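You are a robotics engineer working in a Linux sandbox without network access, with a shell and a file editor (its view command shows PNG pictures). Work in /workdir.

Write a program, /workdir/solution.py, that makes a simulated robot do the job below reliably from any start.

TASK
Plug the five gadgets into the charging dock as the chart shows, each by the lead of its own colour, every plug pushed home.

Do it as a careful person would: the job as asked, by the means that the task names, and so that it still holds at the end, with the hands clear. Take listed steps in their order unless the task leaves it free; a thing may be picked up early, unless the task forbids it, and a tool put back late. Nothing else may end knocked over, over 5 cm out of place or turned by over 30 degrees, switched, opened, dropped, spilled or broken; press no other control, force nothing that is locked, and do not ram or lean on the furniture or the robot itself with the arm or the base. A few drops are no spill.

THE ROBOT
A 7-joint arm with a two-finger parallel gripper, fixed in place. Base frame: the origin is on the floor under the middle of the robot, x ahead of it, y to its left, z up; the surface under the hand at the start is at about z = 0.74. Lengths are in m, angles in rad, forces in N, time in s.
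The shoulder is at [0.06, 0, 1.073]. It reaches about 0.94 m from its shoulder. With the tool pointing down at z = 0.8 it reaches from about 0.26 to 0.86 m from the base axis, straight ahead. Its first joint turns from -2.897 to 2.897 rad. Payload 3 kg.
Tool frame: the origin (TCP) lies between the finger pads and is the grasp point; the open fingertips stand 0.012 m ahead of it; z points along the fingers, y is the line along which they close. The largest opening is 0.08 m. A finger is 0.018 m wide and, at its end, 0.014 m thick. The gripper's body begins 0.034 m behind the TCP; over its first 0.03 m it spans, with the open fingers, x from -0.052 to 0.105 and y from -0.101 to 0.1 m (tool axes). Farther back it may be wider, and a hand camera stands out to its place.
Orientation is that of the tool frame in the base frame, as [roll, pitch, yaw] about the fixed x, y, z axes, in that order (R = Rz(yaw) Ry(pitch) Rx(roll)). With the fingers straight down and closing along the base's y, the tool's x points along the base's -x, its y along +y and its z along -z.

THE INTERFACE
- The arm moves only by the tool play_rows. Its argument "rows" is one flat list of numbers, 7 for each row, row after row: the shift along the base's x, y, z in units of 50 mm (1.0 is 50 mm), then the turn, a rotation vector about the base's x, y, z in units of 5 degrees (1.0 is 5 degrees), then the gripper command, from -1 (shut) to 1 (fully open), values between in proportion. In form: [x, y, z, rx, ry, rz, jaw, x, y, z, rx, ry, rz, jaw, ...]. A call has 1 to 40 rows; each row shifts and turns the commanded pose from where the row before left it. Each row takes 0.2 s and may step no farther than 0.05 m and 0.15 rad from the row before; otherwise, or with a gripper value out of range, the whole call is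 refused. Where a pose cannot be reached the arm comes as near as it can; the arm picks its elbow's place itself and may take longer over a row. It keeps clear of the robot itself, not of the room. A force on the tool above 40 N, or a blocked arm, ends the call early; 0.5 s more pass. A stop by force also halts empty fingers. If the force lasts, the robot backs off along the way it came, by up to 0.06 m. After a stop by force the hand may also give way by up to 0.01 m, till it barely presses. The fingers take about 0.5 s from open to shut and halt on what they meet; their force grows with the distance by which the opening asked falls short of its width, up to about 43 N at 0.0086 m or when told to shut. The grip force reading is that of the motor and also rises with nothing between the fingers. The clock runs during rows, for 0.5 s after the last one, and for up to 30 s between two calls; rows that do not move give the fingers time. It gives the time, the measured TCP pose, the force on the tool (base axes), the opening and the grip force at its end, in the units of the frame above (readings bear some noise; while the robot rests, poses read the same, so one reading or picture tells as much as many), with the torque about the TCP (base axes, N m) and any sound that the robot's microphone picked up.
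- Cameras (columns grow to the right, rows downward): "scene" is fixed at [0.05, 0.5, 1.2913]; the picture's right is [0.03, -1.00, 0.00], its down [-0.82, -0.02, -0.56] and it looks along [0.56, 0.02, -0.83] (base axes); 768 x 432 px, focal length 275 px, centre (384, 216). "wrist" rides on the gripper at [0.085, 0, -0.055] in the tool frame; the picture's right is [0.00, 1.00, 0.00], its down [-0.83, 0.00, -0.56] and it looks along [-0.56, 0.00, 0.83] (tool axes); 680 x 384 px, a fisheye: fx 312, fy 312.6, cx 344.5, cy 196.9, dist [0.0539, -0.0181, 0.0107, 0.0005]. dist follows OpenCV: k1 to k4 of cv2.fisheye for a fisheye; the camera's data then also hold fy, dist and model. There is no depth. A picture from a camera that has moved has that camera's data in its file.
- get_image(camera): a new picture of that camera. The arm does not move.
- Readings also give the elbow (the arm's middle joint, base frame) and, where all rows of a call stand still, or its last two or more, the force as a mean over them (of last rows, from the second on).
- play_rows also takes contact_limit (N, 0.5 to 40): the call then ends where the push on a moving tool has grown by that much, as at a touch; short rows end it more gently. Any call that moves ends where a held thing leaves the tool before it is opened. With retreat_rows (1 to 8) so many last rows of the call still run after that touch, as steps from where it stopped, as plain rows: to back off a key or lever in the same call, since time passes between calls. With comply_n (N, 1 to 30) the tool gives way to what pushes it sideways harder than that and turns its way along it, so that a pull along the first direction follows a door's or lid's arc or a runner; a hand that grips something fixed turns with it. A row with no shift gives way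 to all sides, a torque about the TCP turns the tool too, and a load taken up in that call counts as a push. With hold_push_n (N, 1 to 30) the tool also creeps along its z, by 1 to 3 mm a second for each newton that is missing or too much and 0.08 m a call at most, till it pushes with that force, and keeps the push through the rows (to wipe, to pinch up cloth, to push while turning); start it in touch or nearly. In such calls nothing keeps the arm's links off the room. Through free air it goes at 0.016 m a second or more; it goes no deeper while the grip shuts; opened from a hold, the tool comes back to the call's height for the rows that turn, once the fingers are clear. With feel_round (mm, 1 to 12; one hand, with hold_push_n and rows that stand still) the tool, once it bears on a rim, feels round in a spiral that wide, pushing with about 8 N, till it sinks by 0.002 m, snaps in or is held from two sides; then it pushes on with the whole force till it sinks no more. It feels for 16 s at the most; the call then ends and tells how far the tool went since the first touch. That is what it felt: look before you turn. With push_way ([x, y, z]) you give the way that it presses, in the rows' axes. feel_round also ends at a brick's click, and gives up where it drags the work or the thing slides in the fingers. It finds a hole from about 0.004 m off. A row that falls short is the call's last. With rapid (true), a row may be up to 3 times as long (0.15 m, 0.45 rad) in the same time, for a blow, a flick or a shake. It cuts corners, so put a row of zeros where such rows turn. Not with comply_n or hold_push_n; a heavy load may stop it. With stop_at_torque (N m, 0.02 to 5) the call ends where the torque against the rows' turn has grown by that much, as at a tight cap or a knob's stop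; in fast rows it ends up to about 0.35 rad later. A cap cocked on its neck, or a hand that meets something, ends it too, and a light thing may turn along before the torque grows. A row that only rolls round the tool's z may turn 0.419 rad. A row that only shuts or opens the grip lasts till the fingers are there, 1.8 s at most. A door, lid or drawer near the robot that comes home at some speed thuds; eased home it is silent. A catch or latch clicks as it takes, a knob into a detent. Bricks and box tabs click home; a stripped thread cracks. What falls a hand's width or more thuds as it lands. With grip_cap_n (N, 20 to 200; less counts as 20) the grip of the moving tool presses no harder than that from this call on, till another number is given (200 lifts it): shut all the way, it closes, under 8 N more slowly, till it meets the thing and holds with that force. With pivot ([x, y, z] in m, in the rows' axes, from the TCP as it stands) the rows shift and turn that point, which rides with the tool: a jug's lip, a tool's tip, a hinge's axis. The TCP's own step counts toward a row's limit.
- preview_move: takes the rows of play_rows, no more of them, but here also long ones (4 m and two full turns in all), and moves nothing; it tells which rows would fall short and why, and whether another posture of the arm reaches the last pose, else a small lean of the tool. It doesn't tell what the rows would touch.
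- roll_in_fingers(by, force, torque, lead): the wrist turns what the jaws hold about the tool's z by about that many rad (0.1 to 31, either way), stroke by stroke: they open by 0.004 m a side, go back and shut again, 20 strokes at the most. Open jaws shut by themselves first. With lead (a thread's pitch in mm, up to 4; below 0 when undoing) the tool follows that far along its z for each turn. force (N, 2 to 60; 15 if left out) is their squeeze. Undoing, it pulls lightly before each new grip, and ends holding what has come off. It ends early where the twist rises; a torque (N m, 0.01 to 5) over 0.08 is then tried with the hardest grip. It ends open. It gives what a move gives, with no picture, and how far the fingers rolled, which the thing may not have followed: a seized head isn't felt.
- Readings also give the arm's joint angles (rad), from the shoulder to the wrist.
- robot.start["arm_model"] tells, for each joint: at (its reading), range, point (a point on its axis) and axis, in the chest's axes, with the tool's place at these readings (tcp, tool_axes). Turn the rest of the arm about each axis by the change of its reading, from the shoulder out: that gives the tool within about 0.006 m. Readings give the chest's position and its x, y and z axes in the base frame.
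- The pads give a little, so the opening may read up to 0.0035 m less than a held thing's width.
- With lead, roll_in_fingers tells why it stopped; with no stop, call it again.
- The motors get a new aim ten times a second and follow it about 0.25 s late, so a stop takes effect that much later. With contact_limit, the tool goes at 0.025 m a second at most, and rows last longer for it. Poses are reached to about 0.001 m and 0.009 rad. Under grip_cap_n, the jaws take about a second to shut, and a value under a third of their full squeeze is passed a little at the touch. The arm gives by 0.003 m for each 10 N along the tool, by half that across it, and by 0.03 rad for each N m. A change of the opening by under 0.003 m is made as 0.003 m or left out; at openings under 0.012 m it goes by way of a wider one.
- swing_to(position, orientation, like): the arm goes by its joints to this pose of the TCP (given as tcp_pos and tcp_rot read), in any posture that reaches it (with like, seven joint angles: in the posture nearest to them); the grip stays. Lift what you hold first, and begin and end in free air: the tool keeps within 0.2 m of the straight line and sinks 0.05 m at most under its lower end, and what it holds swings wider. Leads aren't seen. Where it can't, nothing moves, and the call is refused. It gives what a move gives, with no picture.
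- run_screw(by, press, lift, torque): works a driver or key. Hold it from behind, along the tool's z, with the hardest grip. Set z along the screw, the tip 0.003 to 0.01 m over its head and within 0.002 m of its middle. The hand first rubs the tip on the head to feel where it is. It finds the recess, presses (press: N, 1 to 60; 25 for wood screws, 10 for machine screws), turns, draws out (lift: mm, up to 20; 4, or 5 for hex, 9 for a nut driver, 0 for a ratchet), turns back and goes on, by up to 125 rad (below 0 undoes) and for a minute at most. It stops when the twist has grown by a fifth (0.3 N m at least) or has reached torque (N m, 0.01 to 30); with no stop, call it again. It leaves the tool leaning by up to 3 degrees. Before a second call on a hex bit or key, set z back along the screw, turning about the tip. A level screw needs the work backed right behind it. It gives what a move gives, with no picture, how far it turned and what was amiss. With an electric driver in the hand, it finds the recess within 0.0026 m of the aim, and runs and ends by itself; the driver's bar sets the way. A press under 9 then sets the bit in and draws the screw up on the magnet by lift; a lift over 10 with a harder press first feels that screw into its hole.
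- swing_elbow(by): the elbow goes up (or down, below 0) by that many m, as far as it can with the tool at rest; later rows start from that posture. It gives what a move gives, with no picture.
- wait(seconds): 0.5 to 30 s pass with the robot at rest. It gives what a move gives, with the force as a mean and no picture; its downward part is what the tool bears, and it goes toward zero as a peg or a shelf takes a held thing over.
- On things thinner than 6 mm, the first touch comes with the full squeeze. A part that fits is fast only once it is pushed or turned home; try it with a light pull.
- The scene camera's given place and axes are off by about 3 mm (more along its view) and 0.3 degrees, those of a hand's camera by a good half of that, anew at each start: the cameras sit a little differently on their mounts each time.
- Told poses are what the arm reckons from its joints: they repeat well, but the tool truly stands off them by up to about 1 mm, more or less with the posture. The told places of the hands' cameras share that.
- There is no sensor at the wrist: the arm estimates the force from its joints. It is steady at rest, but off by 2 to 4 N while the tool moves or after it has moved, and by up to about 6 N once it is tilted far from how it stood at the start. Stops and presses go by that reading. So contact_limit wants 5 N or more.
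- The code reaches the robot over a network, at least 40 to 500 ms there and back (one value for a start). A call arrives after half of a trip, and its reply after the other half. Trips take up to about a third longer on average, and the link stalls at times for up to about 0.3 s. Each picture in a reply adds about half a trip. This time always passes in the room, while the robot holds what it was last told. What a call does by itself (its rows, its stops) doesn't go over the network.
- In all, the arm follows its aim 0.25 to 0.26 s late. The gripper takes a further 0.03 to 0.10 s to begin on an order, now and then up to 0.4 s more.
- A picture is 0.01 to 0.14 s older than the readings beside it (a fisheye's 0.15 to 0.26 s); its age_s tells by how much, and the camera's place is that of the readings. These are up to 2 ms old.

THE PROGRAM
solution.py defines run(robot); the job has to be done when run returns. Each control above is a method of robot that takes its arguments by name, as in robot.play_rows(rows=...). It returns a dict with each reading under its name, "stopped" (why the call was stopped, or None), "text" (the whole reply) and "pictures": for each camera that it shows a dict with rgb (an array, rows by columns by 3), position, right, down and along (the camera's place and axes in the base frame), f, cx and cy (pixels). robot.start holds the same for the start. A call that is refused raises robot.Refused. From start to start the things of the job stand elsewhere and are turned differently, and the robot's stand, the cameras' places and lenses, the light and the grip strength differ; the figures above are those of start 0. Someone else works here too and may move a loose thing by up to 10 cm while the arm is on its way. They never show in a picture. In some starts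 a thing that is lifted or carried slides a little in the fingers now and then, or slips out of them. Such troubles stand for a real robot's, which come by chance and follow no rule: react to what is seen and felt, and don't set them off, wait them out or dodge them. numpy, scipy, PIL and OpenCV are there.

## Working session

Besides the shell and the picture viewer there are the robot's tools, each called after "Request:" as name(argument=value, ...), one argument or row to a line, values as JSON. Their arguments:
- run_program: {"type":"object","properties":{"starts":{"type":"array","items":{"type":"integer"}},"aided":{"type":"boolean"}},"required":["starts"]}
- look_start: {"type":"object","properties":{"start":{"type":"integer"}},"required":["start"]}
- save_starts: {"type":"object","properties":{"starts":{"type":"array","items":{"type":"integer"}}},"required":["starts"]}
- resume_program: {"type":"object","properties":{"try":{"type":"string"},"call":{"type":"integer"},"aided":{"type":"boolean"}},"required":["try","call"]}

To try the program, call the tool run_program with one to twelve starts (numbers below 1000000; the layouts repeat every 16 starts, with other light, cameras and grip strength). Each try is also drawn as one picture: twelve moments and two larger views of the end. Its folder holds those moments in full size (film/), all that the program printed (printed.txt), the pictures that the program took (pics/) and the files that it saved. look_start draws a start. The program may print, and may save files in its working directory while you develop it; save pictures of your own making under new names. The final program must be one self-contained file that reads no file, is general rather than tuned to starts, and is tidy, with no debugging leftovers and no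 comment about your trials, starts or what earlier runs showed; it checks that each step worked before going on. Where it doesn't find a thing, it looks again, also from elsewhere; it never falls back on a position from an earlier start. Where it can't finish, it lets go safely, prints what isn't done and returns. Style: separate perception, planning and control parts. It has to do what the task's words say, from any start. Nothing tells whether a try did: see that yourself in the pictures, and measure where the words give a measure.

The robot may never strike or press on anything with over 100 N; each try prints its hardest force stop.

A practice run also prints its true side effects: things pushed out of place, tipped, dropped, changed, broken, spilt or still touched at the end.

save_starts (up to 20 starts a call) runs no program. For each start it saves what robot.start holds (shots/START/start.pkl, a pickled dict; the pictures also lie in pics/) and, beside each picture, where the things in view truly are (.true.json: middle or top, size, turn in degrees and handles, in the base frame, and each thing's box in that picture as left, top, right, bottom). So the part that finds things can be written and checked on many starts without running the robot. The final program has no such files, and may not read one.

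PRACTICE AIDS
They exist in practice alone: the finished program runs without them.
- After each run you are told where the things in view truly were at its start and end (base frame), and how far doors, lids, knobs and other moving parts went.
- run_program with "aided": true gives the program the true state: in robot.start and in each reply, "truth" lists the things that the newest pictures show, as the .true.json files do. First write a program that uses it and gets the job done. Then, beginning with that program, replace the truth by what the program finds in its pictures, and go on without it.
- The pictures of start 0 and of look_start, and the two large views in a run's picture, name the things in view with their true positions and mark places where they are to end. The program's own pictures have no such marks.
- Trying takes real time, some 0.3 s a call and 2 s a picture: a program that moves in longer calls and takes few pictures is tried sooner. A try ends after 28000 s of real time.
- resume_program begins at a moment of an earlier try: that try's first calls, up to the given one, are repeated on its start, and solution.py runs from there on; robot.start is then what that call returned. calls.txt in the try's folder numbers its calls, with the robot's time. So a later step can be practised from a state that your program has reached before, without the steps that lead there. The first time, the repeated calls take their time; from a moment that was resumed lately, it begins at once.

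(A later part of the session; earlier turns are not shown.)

View /workdir/dev/a.png

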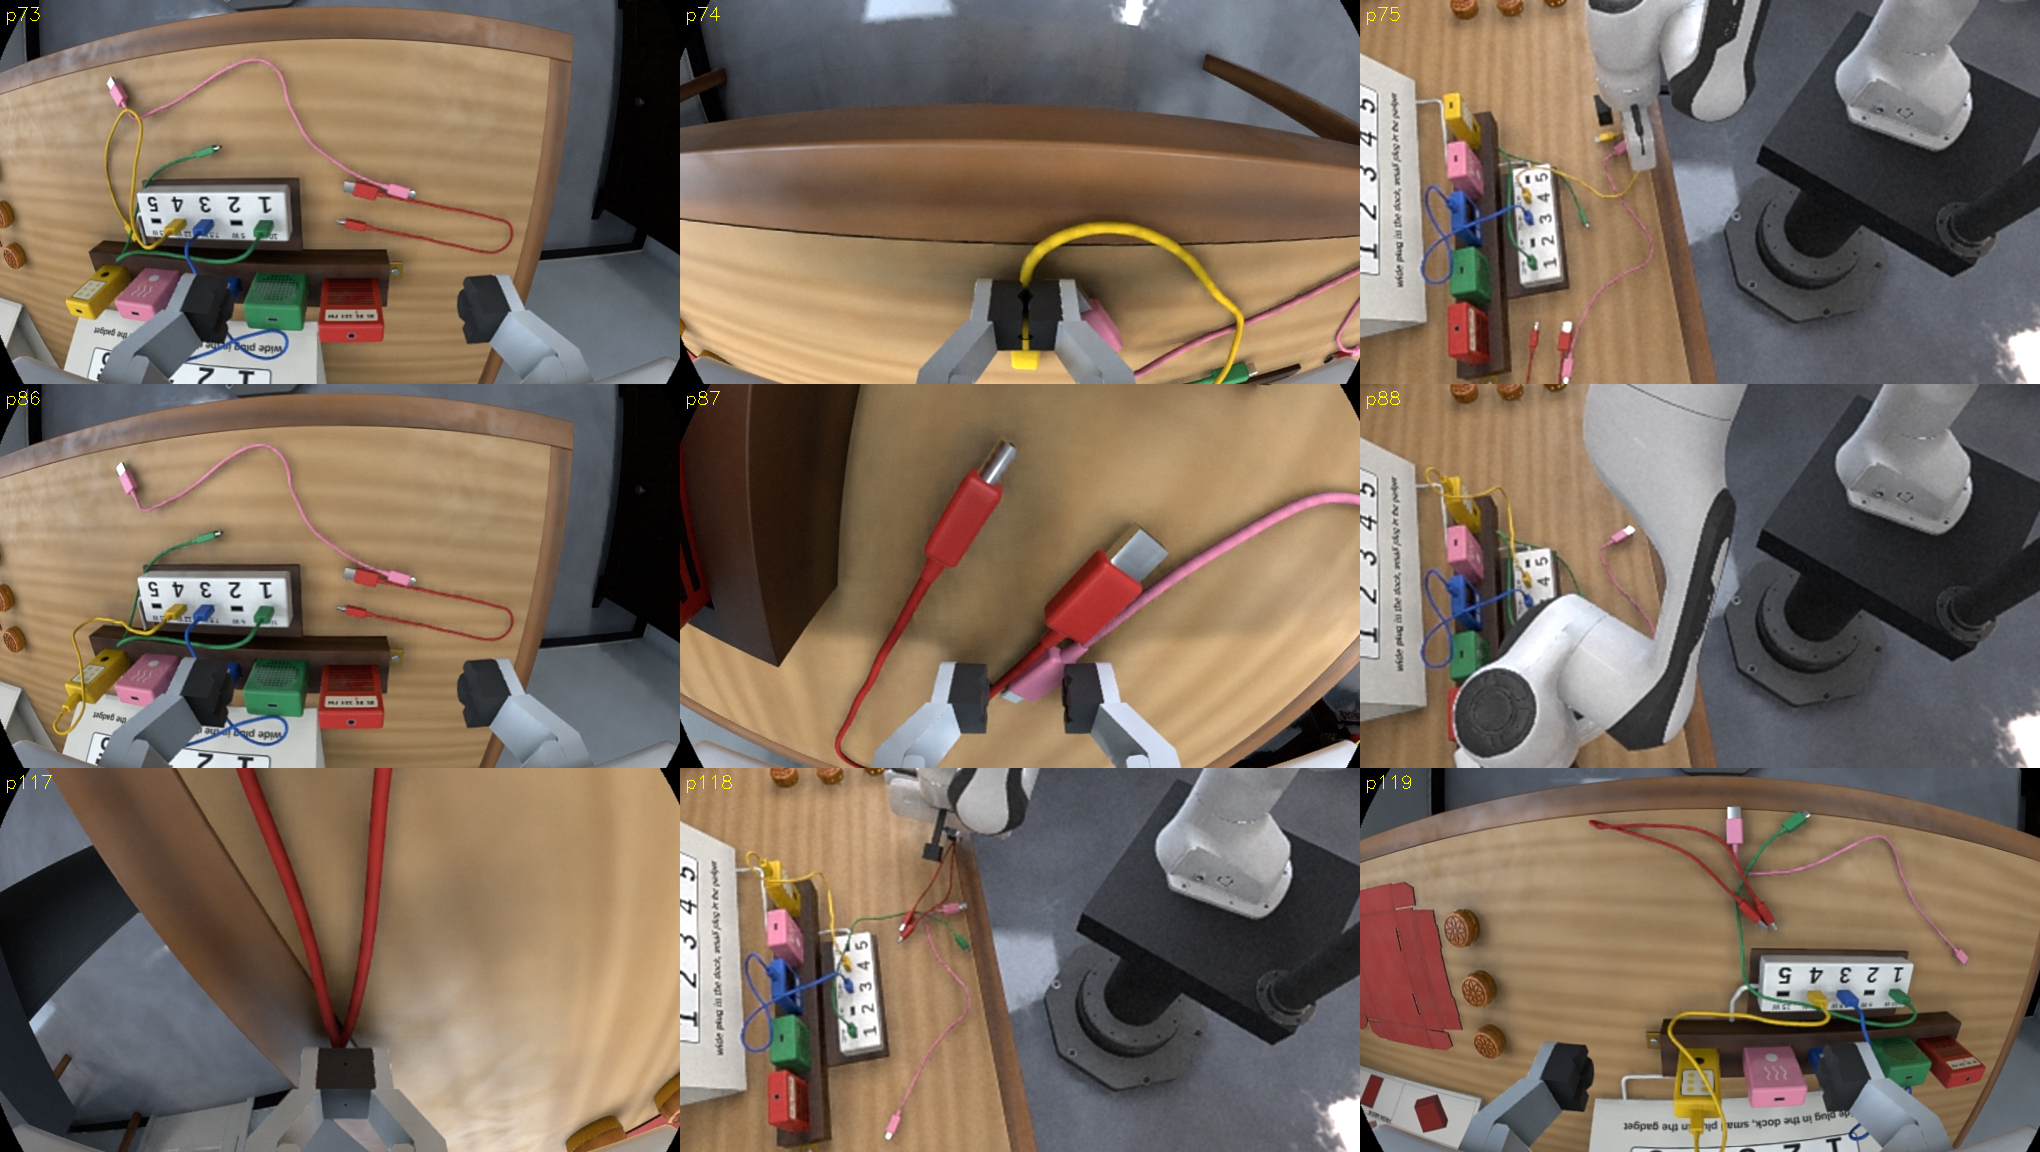

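```bash
cd /workdir; wc -l src/*.py; cat src/a_head.py src/b_cam.py
```

```text
  242 src/a_head.py
  155 src/b_cam.py
   98 src/c_dock.py
   27 src/d_gadgets.py
   29 src/e_chart.py
  165 src/f_plugs.py
   72 src/g_grip.py
   72 src/m_kin.py
   92 src/n_room.py
  256 src/o_plan.py
   95 src/s_arm.py
  361 src/t_skills.py
  166 src/u_job.py
 1830 total
"""Plug five gadgets into a charging dock, each by the lead of its own colour, as a chart shows.

A plug lies flat but has to go in upright. So each one is picked up with a leaning hand, stood on its
tip on the table and turned in the fingers till it points almost along them, and then tapped into its
socket and pushed home. The wide plug of a lead goes first, then the small one.

Parts: geometry and models of the things, perception, planning, control, and the job itself.
"""
import collections
import functools
import itertools
from dataclasses import dataclass, field, replace

import cv2
import numpy as np
from scipy.optimize import least_squares
from scipy.spatial.transform import Rotation

# ======================================================================================================
# Geometry and models
# ======================================================================================================

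UP = np.array([0.0, 0.0, 1.0])
TABLE_Z = 0.74                                  # as told for the robot; measured later on

# The dock, from the middle of its third slot: along the row of slots, toward the back, up.
SLOT_PITCH = 0.034
DOCK_HEIGHT = 0.0336
DOCK_TOP = (-0.088, 0.088, -0.034, 0.020)
DIGIT_ROW = -0.021

# Room taken by the fixed things, as a low and a high corner in the dock's frame, from the table up.
DOCK_BOX = np.array([[-0.089, -0.035, 0.0], [0.115, 0.021, 0.034]])
DOCK_PLATE = np.array([[-0.097, -0.043, 0.0], [0.115, 0.056, 0.009]])
RACK_BOX = np.array([[-0.205, 0.052, 0.0], [0.205, 0.106, 0.042]])
CHART_FOOT = np.array([[-0.3, 0.12, 0.0], [0.3, 0.5, 0.09]])
CHART_TOP = np.array([[-0.3, 0.21, 0.0], [0.3, 0.5, 0.27]])

# Shares of red, green and blue in a colour, once the dock's top is made grey.
COLOURS = {"red": (0.60, 0.205, 0.195), "green": (0.235, 0.455, 0.31), "blue": (0.18, 0.295, 0.525),
           "pink": (0.417, 0.264, 0.319), "yellow": (0.477, 0.395, 0.128)}
BRIGHTNESS = {"red": 0.39, "green": 0.45, "blue": 0.4, "pink": 0.9, "yellow": 0.8}
GLOSS = 0.15                                    # the most white that a glint is taken to add
BACKGROUNDS = ((0.43, 0.337, 0.233), (0.333, 0.333, 0.334), (0.475, 0.31, 0.215), (0.30, 0.33, 0.37),
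               (0.39, 0.32, 0.29))


def prism(back, front, width, thickness, radius):
    """Points that span a bar along x whose long edges are rounded."""
    angles = np.radians([0, 45, 90])
    corner = np.column_stack([width / 2 - radius * (1 - np.cos(angles)), thickness / 2 - radius * (1 - np.sin(angles))])
    return np.array([[x, sy * y, sz * z] for x in (back, front) for y, z in corner for sy in (-1, 1) for sz in (-1, 1)])


@dataclass(frozen=True)
class Shape:
    """A kind of plug. Its own axes: x toward the tip, y across its width, z through its thickness."""
    length: float
    width: float
    thickness: float
    tip: float
    tip_width: float
    tip_thickness: float
    rounding: float

    @property
    def hole(self):
        return self.tip_width + 0.001, self.tip_thickness + 0.001

    @property
    def diagonal(self):
        return np.hypot(self.width - 2 * self.rounding, self.thickness - 2 * self.rounding) + 2 * self.rounding

    def parts(self):
        end = self.length / 2
        return (prism(-end, end, self.width, self.thickness, self.rounding),
                prism(-end - BOOT, -end, 0.0056, 0.0056, 0.0028),
                prism(end, end + self.tip, self.tip_width, self.tip_thickness, min(self.rounding, self.tip_thickness / 2)))


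WIDE = Shape(0.0255, 0.016, 0.0086, 0.012, 0.012, 0.0045, 0.0012)
SMALL_FLAT = Shape(0.0235, 0.012, 0.008, 0.007, 0.0083, 0.0026, 0.0012)
SMALL_ROUND = Shape(0.0235, 0.010, 0.010, 0.010, 0.004, 0.004, 0.005)
CORD = Shape(0.018, 0.0035, 0.0035, 0.0, 0.0035, 0.0035, 0.00175)      # a piece of cord, to be taken like a plug
LEAD_LENGTH = 0.38
BOOT = 0.0085                                   # the sleeve between a plug's body and its cord
HOLD_BEHIND = 0.009                             # how far behind its middle a plug is held


def unit(v):
    v = np.asarray(v, float)
    return v / np.linalg.norm(v)


def level(v):
    """The horizontal direction of v."""
    return unit([v[0], v[1], 0.0])


def turn(rotvec):
    return Rotation.from_rotvec(rotvec).as_matrix()


def turn_between(r_from, r_to):
    return Rotation.from_matrix(r_to @ r_from.T).as_rotvec()


def tool_axes(heading, lean=0.0):
    """Tool axes with x toward heading and the fingers down, swung toward heading by lean (degrees)."""
    h, t = level(heading), np.radians(lean)
    x, z = h * np.cos(t) + UP * np.sin(t), h * np.sin(t) - UP * np.cos(t)
    return np.column_stack([x, np.cross(z, x), z])


def tool_lean(axes):
    return np.degrees(np.arctan2(axes[2, 0], -axes[2, 2]))


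@dataclass
class Site:
    """The dock's frame: origin in its third slot, 'along' from slot 1 to 5, 'back' toward the gadgets."""
    origin: np.ndarray
    yaw: float

    @property
    def along(self):
        return np.array([np.cos(self.yaw), np.sin(self.yaw), 0.0])

    @property
    def back(self):
        return np.cross(UP, self.along)

    @property
    def table(self):
        return self.origin[2] - DOCK_HEIGHT

    def at(self, along, back, height):
        """A point by its place in this frame and its height over the table."""
        return self.origin + along * self.along + back * self.back + (height - DOCK_HEIGHT) * UP

    def local(self, points):
        return (np.asarray(points) - self.at(0, 0, 0)) @ np.column_stack([self.along, self.back, UP])

    def heading(self, degrees):
        """A horizontal direction: 0 is to the front, 90 along the slots, -90 the other way."""
        a = np.radians(degrees)
        return np.sin(a) * self.along - np.cos(a) * self.back

    def slot(self, number):
        return self.at((number - 3) * SLOT_PITCH, 0, DOCK_HEIGHT)


@dataclass
class Socket:
    """The middle of a hole's mouth, and the plug that it takes."""
    place: np.ndarray
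    shape: Shape


@dataclass
class Plug:
    """The middle of a plug's body and its axes: x toward the tip, y across its width or, on edge, its thickness."""
    shape: Shape
    centre: np.ndarray
    axes: np.ndarray
    on_edge: bool = False
    misfit: float = 0.0

    @property
    def axis(self):
        return self.axes[:, 0]

    @property
    def across(self):
        return self.shape.thickness if self.on_edge else self.shape.width

    @property
    def height(self):
        return self.shape.width if self.on_edge else self.shape.thickness

    @property
    def tip(self):
        return self.centre + (self.shape.length / 2 + self.shape.tip) * self.axis

    @property
    def hold(self):
        """The point of its axis by which it is held."""
        return self.centre - HOLD_BEHIND * self.axis

    @property
    def bottom(self):
        """The height of its lowest corner."""
        return np.vstack(self.parts())[:, 2].min()

    @property
    def pitch(self):
        return np.arcsin(self.axis[2])

    def parts(self):
        """The corners of the body, the boot and the metal tip."""
        return [(part[:, [0, 2, 1]] if self.on_edge else part) @ self.axes.T + self.centre for part in self.shape.parts]

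    def carried(self, position, axes):
        """From the tool's frame to the room, with the tool at this pose."""
        return replace(self, centre=position + axes @ self.centre, axes=axes @ self.axes)

    def seen_from(self, position, axes):
        """From the room to the frame of the tool at this pose."""
        return replace(self, centre=(self.centre - position) @ axes, axes=axes.T @ self.axes)


@dataclass
class Bench:
    """What is known of the fixed things: the dock, the gadgets' sockets, and the plugs that are home."""
    site: Site
    sockets: dict = field(default_factory=dict)
    seated: list = field(default_factory=list)

    def is_taken(self, socket):
        return any(np.linalg.norm(socket.place - seated.place) < 0.005 for seated in self.seated)

    def _box(self, socket, along, back, low, high):
        """A box is a low and a high corner in the dock's frame."""
        return self.site.local(socket.place) + np.array([[-along, -back, low], [along, back, high]])

    def gadget_boxes(self):
        return [self._box(s, 0.036, 0.017, self.site.table - s.place[2], 0.0) for s in self.sockets.values()]

    def seated_boxes(self):
        bodies = [self._box(s, s.shape.width / 2, s.shape.thickness / 2, 0.0, s.shape.length) for s in self.seated]
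        return bodies + [self._box(s, 0.0028, 0.0028, s.shape.length, s.shape.length + BOOT) for s in self.seated]

    def boxes(self):
        return [DOCK_BOX, DOCK_PLATE, RACK_BOX, CHART_FOOT, CHART_TOP] + self.gadget_boxes() + self.seated_boxes()

    def coloured_things(self):
        """The corners of the things that bear the leads' colours but are no loose plugs."""
        return [np.array([self.site.at(*corner) for corner in itertools.product(*(box + [[-0.003], [0.003]]).T)])
                for box in self.gadget_boxes() + self.seated_boxes()]


# ======================================================================================================
# Perception
# ======================================================================================================

@dataclass
class Lens:
    """What is learnt about the wrist camera: its offset and turn on its mount, and what white looks like."""
    mount: np.ndarray = field(default_factory=lambda: np.zeros(6))
    white: np.ndarray = field(default_factory=lambda: np.full(3, 200.0))


def disc(size):
    return cv2.getStructuringElement(cv2.MORPH_ELLIPSE, (size, size))


def shares_of(image):
    lifted = image + np.float32(0.012)
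    return lifted / lifted.sum(2, keepdims=True)


def local_mean(image, weight):
    """For each pixel, the weighted mean colour of its nearer surroundings."""
    stack = np.dstack([image * weight[..., None], weight]).astype(np.float32)
    blurred = cv2.GaussianBlur(stack, (0, 0), 1.5) + 0.02 * cv2.GaussianBlur(stack, (0, 0), 4)
    return blurred[..., :3] / (blurred[..., 3:] + 1e-9)


class View:
    """A picture with its camera."""

    def __init__(self, picture, lens=None):
        self.rgb = np.ascontiguousarray(picture["rgb"])
        u, _, vt = np.linalg.svd(np.array([picture["right"], picture["down"], picture["along"]], float))
        self.told_place, self.told_axes = np.array(picture["position"], float), u @ vt
        self.focal = np.array([picture["f"], picture.get("fy", picture["f"])], float)
        self.middle = np.array([picture["cx"], picture["cy"]], float)
        self.dist = np.array(picture["dist"], float) if picture.get("model") == "fisheye" else None
        self.use(lens or Lens())

    def use(self, lens):
        self.lens, self.maps = lens, {}
        self.place = self.told_place + lens.mount[:3] @ self.told_axes
        self.axes = turn(lens.mount[3:]) @ self.told_axes

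    def _bend(self, angle):
        a2, k = angle * angle, self.dist
        return 1 + a2 * (k[0] + a2 * (k[1] + a2 * (k[2] + a2 * k[3])))

    def project(self, points):
        q = (np.asarray(points, float) - self.place) @ self.axes.T
        if self.dist is None:
            return q[..., :2] / np.maximum(q[..., 2:], 1e-6) * self.focal + self.middle
        r = np.hypot(q[..., 0], q[..., 1])
        angle = np.arctan2(r, q[..., 2])
        return q[..., :2] * (angle * self._bend(angle) / np.maximum(r, 1e-12))[..., None] * self.focal + self.middle

    def ray(self, pixels):
        m = (np.asarray(pixels, float) - self.middle) / self.focal
        r = np.hypot(m[..., 0], m[..., 1])
        angle = np.arctan(r)
        if self.dist is not None:
            for _ in range(12):
                angle = r / self._bend(angle)
        q = np.concatenate([m * (np.sin(angle) / np.maximum(r, 1e-12))[..., None], np.cos(angle)[..., None]], -1)
        return q @ self.axes

    def on_plane(self, pixels, point, normal=UP):
        ray = self.ray(pixels)
        return self.place + ray * (((point - self.place) @ normal) / (ray @ normal))[..., None]

    def shows(self, points, margin=4):
        p = self.project(points)
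        h, w = self.rgb.shape[:2]
        return (p[..., 0] > margin) & (p[..., 0] < w - 1 - margin) & (p[..., 1] > margin) & (p[..., 1] < h - 1 - margin)

    def sample(self, image, points):
        """The image at a two-dimensional array of points in the room; zero outside the picture."""
        p = self.project(points).astype(np.float32)
        return cv2.remap(image, p[..., 0], p[..., 1], cv2.INTER_LINEAR)

    def _balanced(self):
        if "balanced" not in self.maps:
            smooth = cv2.GaussianBlur(self.rgb.astype(np.float32), (0, 0), 0.7)
            self.maps["balanced"] = smooth / self.lens.white.astype(np.float32)
        return self.maps["balanced"]

    @property
    def light(self):
        """Brightness; the dock's top is about 1."""
        if "light" not in self.maps:
            self.maps["light"] = self._balanced().mean(2)
        return self.maps["light"]

    def colour(self, name):
        """How much each pixel is of this colour rather than of any other or of the room, 0 to 1."""
        if name not in self.maps:
            gloss = np.clip(self.light - 0.7 * BRIGHTNESS[name], 0, GLOSS)
            shares = shares_of(np.maximum(self._balanced() - gloss[..., None], 0))
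            own, result = np.array(COLOURS[name]), np.ones(self.rgb.shape[:2], np.float32)
            for other in [c for n, c in COLOURS.items() if n != name] + list(BACKGROUNDS):
                step = (own - other) / ((own - other) @ (own - other))
                result = np.minimum(result, shares @ step.astype(np.float32) - np.float32(step @ other))
            lit = np.clip(self.light / BRIGHTNESS[name] / 0.12 - 1, 0, 1)
            self.maps[name] = np.clip((result - 0.5) * 1.7 + 0.5, 0, 1) * lit
        return self.maps[name]

    def cover(self, name):
        """The share of each pixel that things of this colour cover: edges are unmixed from what lies either side."""
        if ("cover", name) not in self.maps:
            image, rough = self.rgb.astype(np.float32), self.colour(name)
            body = (rough > 0.5).astype(np.uint8)
            core, near = cv2.erode(body, disc(3)), cv2.dilate(body, disc(5))
            inner = local_mean(image, cv2.erode(body, disc(5)) + 0.02 * core + 0.0005 * body)
            outer = local_mean(image, 1.0 - near)
            ii, oo, io, pi, po = ((a * b).sum(2) for a, b in ((inner, inner), (outer, outer), (inner, outer), (image, inner), (image, outer)))
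            own, other = np.maximum(pi * oo - po * io, 0), np.maximum(po * ii - pi * io, 0)
            share = own / (own + other + 1e-3)
            self.maps["cover", name] = np.where(cv2.erode(body, disc(5)), 1, share * near).astype(np.float32)
        return self.maps["cover", name]

    def thin(self, name):
        """Where a line of this colour runs that is too thin to show its colour in full."""
        if ("thin", name) not in self.maps:
            own, around = (shares_of(image) for image in (self._balanced(), cv2.medianBlur(self.rgb, 13) / self.lens.white))
            ways = [np.array(colour) - around for colour in COLOURS.values()]
            sizes = np.array([np.linalg.norm(way, axis=2) + 1e-6 for way in ways])
            gone = np.array([((own - around) * way).sum(2) for way in ways]) / sizes
            for k, colour in enumerate(COLOURS):
                plain = (gone[k] > 0.3 * sizes[k]) & (sizes[k] > 0.08) & (self.light > 0.25 * BRIGHTNESS[colour])
                self.maps["thin", colour] = plain & (gone[k] > 0.9 * np.linalg.norm(own - around, axis=2))
        return self.maps["thin", name]

    def covered_by(self, things):
        """The pixels of these convex things, each given by its corners."""
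        mask = np.zeros(self.rgb.shape[:2], np.uint8)
        for corners in things:
            points = np.vstack([corners, (corners[:, None] + corners[None]).reshape(-1, 3) / 2])
            cv2.fillConvexPoly(mask, cv2.convexHull(np.round(self.project(points)).astype(np.int32)), 1)
        return mask > 0


def sheet(centre, right, up, half_width, half_height, step):
    """A grid of points on a plane, laid out like a picture of it."""
    nx, ny = int(round(half_width / step)), int(round(half_height / step))
    x, y = np.meshgrid(np.arange(-nx, nx + 1) * step, np.arange(ny, -ny - 1, -1) * step)
    return centre + x[..., None] * right + y[..., None] * up


def meeting_point(views, pixels):
    """Where the rays through these pixels meet, and by how much the worst of them misses."""
    across = [np.eye(3) - np.outer(r, r) for r in (v.ray(p) for v, p in zip(views, pixels))]
    point = np.linalg.lstsq(sum(across), sum(a @ v.place for a, v in zip(across, views)), rcond=None)[0]
    return point, max(np.linalg.norm(a @ (point - v.place)) for a, v in zip(across, views))
```

```bash
cd /workdir; cat src/f_plugs.py
```

```text
WORST_MISFIT = 0.3


def outline_distance(pixels, corners):
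    """How far pixels lie outside the convex outline of these corners; negative inside."""
    hull = corners[cv2.convexHull(corners.astype(np.float32), returnPoints=False)[:, 0]]
    edges = np.roll(hull, -1, 0) - hull
    normals = np.column_stack([edges[:, 1], -edges[:, 0]]) / (np.linalg.norm(edges, axis=1, keepdims=True) + 1e-9)
    return (pixels @ normals.T - (normals * hull).sum(1)).max(1)


class Patch:
    """The colour around a plug in one view, to be compared with the model of that plug."""

    def __init__(self, view, colour, plug, margin):
        self.view = view
        corners = view.project(np.vstack(plug.parts()))
        scale = view.focal[0] / np.linalg.norm(plug.centre - view.place)
        pad, stride = margin * scale, max(1, int(scale / 1400))
        low = np.maximum(corners.min(0) - pad, 0).astype(int)
        high = np.maximum(np.minimum(corners.max(0) + pad, view.rgb.shape[1::-1]).astype(int), low)
        pixels = np.mgrid[low[0]:high[0]:stride, low[1]:high[1]:stride].reshape(2, -1).T
        self.pixels = pixels[outline_distance(pixels, corners) < pad]
        at = (self.pixels[:, 1], self.pixels[:, 0])
        self.seen = view.cover(colour)[at]
        body = (view.cover(colour) > 0.4).astype(np.uint8)
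        under_a_cord = cv2.morphologyEx(body, cv2.MORPH_CLOSE, disc(int(0.003 * scale) * 2 + 1)) > body
        self.weight = np.where(under_a_cord[at], 0.3, 1.0)

    def model(self, plug):
        body, boot, tip = (np.clip(0.5 - outline_distance(self.pixels, self.view.project(part)) / 2.5, 0, 1)
                           for part in plug.parts())
        tip_in_front = (self.view.place - plug.centre) @ plug.axis > plug.shape.length / 2
        return np.maximum(body, boot) * (1 - tip * tip_in_front)

    def errors(self, plug):
        return (self.model(plug) - self.seen) * self.weight

    def misfit(self, plug):
        """The wrongly coloured area as a share of the plug's outline."""
        area = (self.model(plug) * self.weight).sum()
        return float((self.errors(plug) ** 2).sum() / area) if area > 20 else 9.0


def fit_plug(views, colour, guess, spread, margin=0.005):
    """Fits a plug's pose to its colour in these views.

    spread tells how far it may be from the guess: along its own axes (m) and about them (rad), at the point
    by which it is held."""
    patches = [Patch(view, colour, guess, margin) for view in views]

    def pose(x):
        step = (x - 1) * spread
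        axes = guess.axes @ turn(step[3:])
        return replace(guess, centre=guess.hold + guess.axes @ step[:3] + HOLD_BEHIND * axes[:, 0], axes=axes)

    def errors(x):
        plug = pose(x)
        return np.concatenate([0.5 * patch.errors(plug) for patch in patches] + [x - 1])

    plug = pose(least_squares(errors, np.ones(6), diff_step=0.01, max_nfev=15, ftol=1e-3).x)
    return replace(plug, misfit=float(np.mean([patch.misfit(plug) for patch in patches])))


def lying(shape, place, heading, floor, on_edge=False, pitch=0.0):
    """A plug that lies under place, on something at the height of floor. With a pitch, one of its ends is up."""
    x, centre = level(heading), np.array([place[0], place[1], 0.0])
    plug = Plug(shape, centre, np.column_stack([x, np.cross(UP, x), UP]) @ turn([0, -pitch, 0]), on_edge)
    return replace(plug, centre=centre + (floor - plug.bottom) * UP)


def ways_to_lie(shape):
    return [False] if shape.width == shape.thickness else [False, True]


def table_paint(view, bench, colour, step):
    """Where this colour shows, as if it all lay on the table: a grid of points and a mask."""
    site = bench.site
    grid = sheet(site.at(0, -0.07, 0.004), site.along, site.back, 0.48, 0.2, step)
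    loose = np.maximum(view.cover(colour), view.thin(colour)) * ~view.covered_by(bench.coloured_things())
    return grid, (view.sample(loose, grid) > 0.4).astype(np.uint8)


def thick_spots(view, bench, colour):
    """Where this colour is thicker than a cord: the middle and the direction of each spot."""
    step = 0.0005
    grid, paint = table_paint(view, bench, colour, step)
    thick = cv2.morphologyEx(cv2.morphologyEx(paint, cv2.MORPH_CLOSE, disc(11)), cv2.MORPH_OPEN, disc(15))
    count, labels, stats, _ = cv2.connectedComponentsWithStats(thick)
    spots = [grid[labels == k] for k in range(1, count) if 70e-6 < stats[k, cv2.CC_STAT_AREA] * step ** 2 < 1500e-6]
    return [(points.mean(0), np.linalg.eigh(np.cov(points.T))[1][:, 2]) for points in spots]


def find_plugs(views, bench, colour, shapes):
    """The loose plugs of this colour and of these shapes: the best fit for each shape that is seen."""
    spots = [(view, *spot) for view in views for spot in thick_spots(view, bench, colour)]
    spots.sort(key=lambda s: np.linalg.norm(s[0].place - s[1]))
    fits = []
    for k, (view, place, direction) in enumerate(spots):
        if all(np.linalg.norm(place - earlier[1]) > 0.012 for earlier in spots[:k]):
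            poses = [lying(shape, place, sign * direction, bench.site.table, on_edge)
                     for shape in shapes for sign in (1, -1) for on_edge in ways_to_lie(shape)]
            fits += [(k, fit_plug([view], colour, pose, (0.004, 0.002, 0.001, 0.05, 0.07, 0.1), 0.007)) for pose in poses]
    choices = [[(-1 - i, None)] + [fit for fit in fits if fit[1].shape == shape] for i, shape in enumerate(shapes)]
    distinct = (choice for choice in itertools.product(*choices) if len({k for k, _ in choice}) == len(shapes))
    best = min(distinct, key=lambda choice: sum(plug.misfit if plug else WORST_MISFIT for _, plug in choice))
    return {plug.shape: plug for _, plug in best if plug}


def refit_lying(views, bench, colour, plug, shifts=(0.0,)):
    """A plug's pose from closer views. It may lie on edge, be held up by its cord, or have shifted along itself."""
    table = bench.site.table
    poses = [lying(plug.shape, plug.centre + shift * plug.axis, plug.axis, table, on_edge)
             for shift in shifts for on_edge in ways_to_lie(plug.shape)]
    fit = min((fit_plug(views, colour, pose, (0.004, 0.003, 0.005, 0.1, 0.3, 0.1)) for pose in poses), key=lambda p: p.misfit)
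    floor = fit.bottom if len(views) > 1 and fit.bottom > table + 0.002 else table
    pitch = fit.pitch if abs(fit.pitch) > np.radians(5) else 0.0
    settled = lying(plug.shape, fit.centre, fit.axis, floor, fit.on_edge, pitch)
    if len(views) == 1:
        place = views[0].on_plane(views[0].project(fit.centre), settled.centre)
        settled = replace(settled, centre=place)
    return replace(settled, misfit=fit.misfit)


def follow_cord(views, bench, colour, plug):
    """Pieces of the cord that lie on the table, from this plug on, each with its distance along the cord."""
    views = sorted(views, key=lambda view: np.linalg.norm(view.place - plug.centre))
    points, second = (grid[paint > 0] for grid, paint in (table_paint(view, bench, colour, 0.001) for view in views[:2]))
    place, way, distance, pieces = plug.centre - 0.016 * plug.axis, -level(plug.axis), 0.016, []
    while distance < 0.22:
        offsets = (points - place) * (1, 1, 0)
        lengths = np.linalg.norm(offsets, axis=1)
        ahead = offsets[(lengths > 0.005) & (lengths < 0.014) & (offsets @ way > 0.7 * lengths)]
        if len(ahead) < 4:
            break
        step = ahead.mean(0)
        place, way, distance = place + step, unit(step), distance + np.linalg.norm(step)
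        if np.linalg.norm((second - place)[:, :2], axis=1).min(initial=1.0) < 0.005:
            pieces.append((lying(CORD, place - HOLD_BEHIND * way, -way, bench.site.table), distance))
    return pieces


def clutter(views, bench):
    """Points on the leads that lie about, each from the view that is nearest to it."""
    points = []
    for view, colour in itertools.product(views, COLOURS):
        grid, paint = table_paint(view, bench, colour, 0.001)
        thick = cv2.morphologyEx(paint, cv2.MORPH_OPEN, disc(7))
        found = (grid + 0.005 * thick[..., None] * UP)[::2, ::2][paint[::2, ::2] > 0]
        distances = [np.linalg.norm(found - other.place, axis=1) for other in views]
        points.append(found[np.argmin(distances, 0) == views.index(view)])
    return np.vstack(points)


def crossings_over(views, bench, colour, plug):
    """How often the lead of this plug passes under other leads."""
    view = min(views, key=lambda v: np.linalg.norm(v.place - plug.centre))
    grid, own = table_paint(view, bench, colour, 0.001)
    others = np.max([table_paint(view, bench, other, 0.001)[1] for other in COLOURS if other != colour], 0)
    heaps = cv2.connectedComponents(own | cv2.dilate(others, disc(7)))[1]
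    under_plug = heaps[np.linalg.norm(grid - plug.centre, axis=2) < 0.008].max()
    areas = cv2.connectedComponentsWithStats(own * (heaps == under_plug))[2][1:, cv2.CC_STAT_AREA]
    return int((areas > 40).sum()) - 1
```

```bash
cd /workdir; cat src/g_grip.py src/m_kin.py src/n_room.py
```

```text
def slid(grip, across=0.0, along=0.0, angle=0.0):
    """A held plug after it has slid and turned between the pads."""
    axes = turn([0, angle, 0]) @ grip.axes
    hold = grip.hold + along * grip.axis + across * np.cross([0, 1.0, 0], grip.axis)
    return replace(grip, centre=hold + HOLD_BEHIND * axes[:, 0], axes=axes)


def facing(plug, eye):
    """The normal of the held plug's side that is turned to the camera."""
    return plug.axes[:, 2] * np.sign((eye - plug.centre) @ plug.axes[:, 2])


class Shoulder:
    """The line of sight past the end of a held plug's body, where its colour gives way to the metal."""

    def __init__(self, view, pose, colour, grip, reach):
        plug, self.ray = grip.carried(*pose), None
        steps = np.arange(-reach - 0.003, reach + 0.003, 0.0001)
        line = plug.centre + (plug.shape.length / 2 + steps[:, None]) * plug.axis + plug.height / 2 * facing(plug, view.place)
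        strip = line[:, None] + np.linspace(-0.001, 0.001, 7)[:, None] * plug.axes[:, 1]
        shades, tint = view.sample((view.rgb / view.lens.white).astype(np.float32), strip).mean(1), np.array(COLOURS[colour]) - 1 / 3
        paint, coloured = shades @ tint, view.sample(view.colour(colour), strip).mean(1)
        saturation = np.clip(paint / (shades.sum(1) + 0.05) / (tint @ tint), 0, 1)
        on_the_body = np.convolve(coloured > 0.5, np.ones(120))[:len(steps)] > 15
        drop = (on_the_body * np.convolve(coloured + saturation, np.r_[-np.ones(30), np.ones(30)] / 60, "same"))[30:-30]
        if drop.max() < 0.3:
            return
        k = 30 + int(drop.argmax())
        for _ in range(2):
            body, metal = paint[max(k - 20, 0):k - 10].mean(), paint[k + 10:k + 20].mean()
            end = k - 10.5 + np.clip((paint[k - 10:k + 10] - metal) / (body - metal), 0, 1).sum()
            k = int(np.clip(round(end), 20, len(steps) - 21))
        self.eye = (view.place - pose[0]) @ pose[1]
        self.ray = unit(line[0] + end * 0.0001 * plug.axis - view.place) @ pose[1]

    def miss(self, grip):
        """How far the body of this plug ends beyond that line."""
        radius = 0.0012
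        corner = grip.centre + (grip.shape.length / 2 - radius) * grip.axis + (grip.height / 2 - radius) * facing(grip, self.eye)
        return (corner - self.eye) @ unit(grip.axis - (grip.axis @ self.ray) * self.ray) + radius


def centred(view, pose, colour, grip):
    """The grip, with its place across the fingers as the camera sees it against the table."""
    plug, reach = grip.carried(*pose), grip.shape.diagonal / 2 + 0.0015
    offsets = np.linspace(-reach, reach, 81)
    line = plug.centre + (plug.shape.length / 2 - np.array([[0.003], [0.004], [0.005]])) * plug.axis
    cover = view.sample(view.cover(colour), line[:, None] + offsets[:, None] * pose[1][:, 1]).mean(0) + 1e-6
    centre = grip.centre.copy()
    centre[1] = np.clip(centre[1] + cover @ offsets / cover.sum(), -0.0015, 0.0015)
    return replace(grip, centre=centre)


def fit_grip(grip, spread, errors):
    """The way that the plug sits between the pads, within spread (across, along, angle), by these weighted errors."""
    x = least_squares(lambda x: np.r_[x, errors(slid(grip, *(x * spread)))], np.zeros(3)).x
    return slid(grip, *(x * spread))


def locate_hole(grip, spread, shoulder, touched, guess, sighting):
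    """The grip and the hole's place together: from the plug's shoulder, a touch beside the hole and a sighting of it."""
    def model(x):
        return slid(grip, *(x[:3] * spread)), guess + 0.0007 * x[3:]

    def errors(x):
        held, hole = model(x)
        seen = (sighting[0].project(hole) - sighting[1]) / 0.5 if sighting else []
        return np.r_[x, shoulder.miss(held) / 0.00015, (held.carried(*touched).bottom - hole[2]) / 0.00015, seen]

    return model(least_squares(errors, np.zeros(6)).x)


# ======================================================================================================
# Planning
# ======================================================================================================

class Kinematics:
    """The arm's joints, from the model that the robot tells."""

    def __init__(self, start):
        model, chest = start["arm_model"], np.array(start["chest axes"], float).T
        origin = np.array(start["chest position"], float)
        self.rest, self.limits = np.array(model["at"]), np.array(model["range"])
        self.limits[3, 0] = max(self.limits[3, 0], 0.7)         # the elbow stays a little bent
        self.axes = np.array([unit(chest @ a) for a in model["axis"]])
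        self.points = np.array(model["point"]) @ chest.T + origin
        self.tcp, self.tool = chest @ model["tcp"] + origin, chest @ np.array(model["tool_axes"]).T

    def forward(self, joints):
        """The TCP, the tool's axes, and each joint's axis and a point on it."""
        r, t, axes, points = np.eye(3), np.zeros(3), [], []
        steps = Rotation.from_rotvec(self.axes * (joints - self.rest)[:, None]).as_matrix()
        for axis, point, step in zip(self.axes, self.points, steps):
            axes.append(r @ axis)
            points.append(r @ point + t)
            t, r = t + r @ (point - step @ point), r @ step
        return r @ self.tcp + t, r @ self.tool, np.array(axes), np.array(points)

    def plain_posture(self, position, axes):
        """Elbow up, facing the position, with the last joint turned the way that its range allows."""
        offset = position - self.points[0]
        joints = np.array([np.arctan2(offset[1], offset[0]), 0.4, 0, 1.9, 0, 0.85, 0])
        flat, heading = self.forward(joints)[1], level(axes[:, 0])
        middle = self.limits[6].mean()
        twist = np.arctan2(heading @ flat[:, 1], heading @ flat[:, 0])
        joints[6] = (twist - middle + np.pi) % (2 * np.pi) - np.pi + middle
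        return joints

    def solve(self, position, axes):
        """Joint angles near the plain posture that reach this pose, or None."""
        low, high = self.limits[:, 0] + 0.06, self.limits[:, 1] - 0.06
        joints = np.clip(self.plain_posture(position, axes), low, high)
        for _ in range(40):
            tcp, tool, joint_axes, points = self.forward(joints)
            error = np.r_[position - tcp, 0.3 * turn_between(tool, axes)]
            if np.linalg.norm(error) < 5e-4:
                return joints
            jacobian = np.vstack([np.cross(joint_axes, tcp - points).T, 0.3 * joint_axes.T])
            for _ in range(3):
                step = jacobian.T @ np.linalg.solve(jacobian @ jacobian.T + 2e-4 * np.eye(6), error)
                stuck = ((joints <= low) & (step < 0)) | ((joints >= high) & (step > 0))
                if not stuck.any():
                    break
                jacobian[:, stuck] = 0
            joints = np.clip(joints + step * min(1.0, 0.3 / max(np.abs(step).max(), 1e-9)), low, high)
        return None

    def heading_change(self, from_position, from_axes, to_position, to_axes):
        """The turn about the vertical between two poses, the way round that the last joint can go."""
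        a, b = self.plain_posture(from_position, from_axes), self.plain_posture(to_position, to_axes)
        return (b[0] - a[0]) - (b[6] - a[6])

    def line(self, start, goal, step=0.03):
        """Poses on the straight way from one pose to another, at most a row apart."""
        (p0, r0), (p1, r1) = start, goal
        swing = self.heading_change(p0, r0, p1, r1)
        rest = turn_between(r0, turn(-swing * UP) @ r1)
        count = int(max(1, np.ceil(np.linalg.norm(p1 - p0) / step), np.ceil((abs(swing) + np.linalg.norm(rest)) / 0.13)))
        return [(p0 + (p1 - p0) * s, turn(swing * s * UP) @ turn(rest * s) @ r0) for s in np.arange(1, count + 1) / count]

    def reaches(self, *poses):
        return all(self.solve(*pose) is not None for pose in poses)


# The hand in the tool's axes: palm, the box behind it, camera and wrist, each by a low and a high corner.
HAND = np.array([[[-0.032, -0.101, -0.11], [0.032, 0.101, -0.034]], [[-0.052, -0.045, -0.13], [0.0, 0.045, -0.045]],
                 [[0.03, -0.025, -0.11], [0.106, 0.025, -0.048]], [[-0.05, -0.05, -0.26], [0.05, 0.05, -0.11]]])
HAND_CORNERS = np.array([corner for box in HAND for corner in itertools.product(*box.T)])
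WRIST_CAMERA = np.array([0.085, 0.0, -0.055])
FINGER = ((-0.005, 0.012, 0.0146), (-0.013, -0.005, 0.021), (-0.034, -0.013, 0.0265))       # from, to, thickness
FINGER_ENDS = np.array([[-0.009, 0.0, 0.012], [0.009, 0.0, 0.012]])


@functools.cache
def finger_boxes(opening):
    """Both fingers, each in three pieces, for they grow thicker toward the palm."""
    return np.array([np.sort([[-0.009, side * opening / 2, back], [0.009, side * (opening / 2 + thickness), front]], axis=0)
                     for back, front, thickness in FINGER for side in (1, -1)])


def box_distance(points, boxes):
    """How far each point is from the nearest of these boxes; negative inside."""
    beyond = np.abs(points[:, None] - boxes.mean(1)) - (boxes[:, 1] - boxes[:, 0]) / 2
    return (np.linalg.norm(np.maximum(beyond, 0), axis=2) + np.minimum(beyond.max(2), 0)).min(1)


def box_surface(box):
    """Points on the top and the sides of a box."""
    step = 0.007 if np.prod(box[1] - box[0]) < 0.002 else 0.03
    points = np.stack(np.meshgrid(*[np.linspace(a, b, int((b - a) / step) + 2) for a, b in box.T]), -1).reshape(-1, 3)
    return points[(points == box[1]).any(1) | (points == box[0])[:, :2].any(1)]


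class Room:
    """What the hand has to keep off: the fixed things, the table, and if it can, the leads that lie about."""

    def __init__(self, bench, loose=np.zeros((0, 3))):
        self.site, self.loose, self.boxes = bench.site, loose, np.array(bench.boxes())
        surface = np.vstack([box_surface(box) for box in self.boxes])
        self.fixed = self.site.at(0, 0, 0) + surface @ np.array([self.site.along, self.site.back, UP])

    def clearance(self, pose, opening):
        """The hand's distance from the fixed things and, fingers apart, from the table."""
        position, axes = pose
        near = self.fixed[np.linalg.norm(self.fixed - (position - 0.1 * axes[:, 2]), axis=1) < 0.19]
        gaps = box_distance((near - position) @ axes, np.vstack([HAND, finger_boxes(opening)]))
        return min(gaps.min(initial=1.0), (position[2] + HAND_CORNERS @ axes[2]).min() - self.site.table)

    def plug_clearance(self, plug):
        return box_distance(self.site.local(np.vstack(plug.parts())), self.boxes).min()

    def in_the_way(self, pose, boxes, margin):
        """How many points of the leads lie within a margin of these boxes of the tool."""
        position, axes = pose
        near = self.loose[np.linalg.norm(self.loose - position, axis=1) < 0.16]
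        return int((box_distance((near - position) @ axes, boxes) < margin).sum())

    def overlook(self, place, radius):
        """Forgets the bits of lead round a place: they are what is being taken."""
        self.loose = self.loose[np.linalg.norm(self.loose - place, axis=1) > radius]

    def crowding(self, place, radius):
        return int((np.linalg.norm((self.loose - place)[:, :2], axis=1) < radius).sum())


def viewpoint(place, heading, lean):
    """The tool's pose that puts the wrist camera at this place. It looks straight down at a lean of 34."""
    axes = tool_axes(heading, lean)
    return place - axes @ WRIST_CAMERA, axes


def raised(pose, by):
    return pose[0] + by * UP, pose[1]


def plan_route(room, kinematics, start, goal, opening, lowest, held=None):
    """The corners of a way up, across and down, or None.

    It runs as low as the room allows, with the TCP at least this high, and nearer to the robot where the arm is short."""
    for inward in (0.0, 0.05, 0.1):
        for height in room.site.table + np.arange(lowest, 0.4, 0.02):
            rise, fall = (raised((p - inward * level(p), axes), max(0.0, height - p[2])) for p, axes in (start, goal))
            across = kinematics.line(rise, fall, 0.02)
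            slopes = kinematics.line(start, rise, 0.02) + kinematics.line(goal, fall, 0.02) if inward else []
            limit = min(0.008, *(room.clearance(pose, opening) for pose in ((start, goal) if inward else (rise, fall))))
            if limit <= 0 or any(room.clearance(pose, opening) < limit for pose in across + slopes):
                continue
            if held and not (all(room.plug_clearance(held.carried(*pose)) > 0.006 for pose in across + slopes)
                             and all(held.carried(*pose).tip[2] > room.site.table + 0.008 for pose in across)):
                continue
            if kinematics.reaches(rise, fall, *across[1::3]):
                return [rise, fall, goal]
            break
    return None
```

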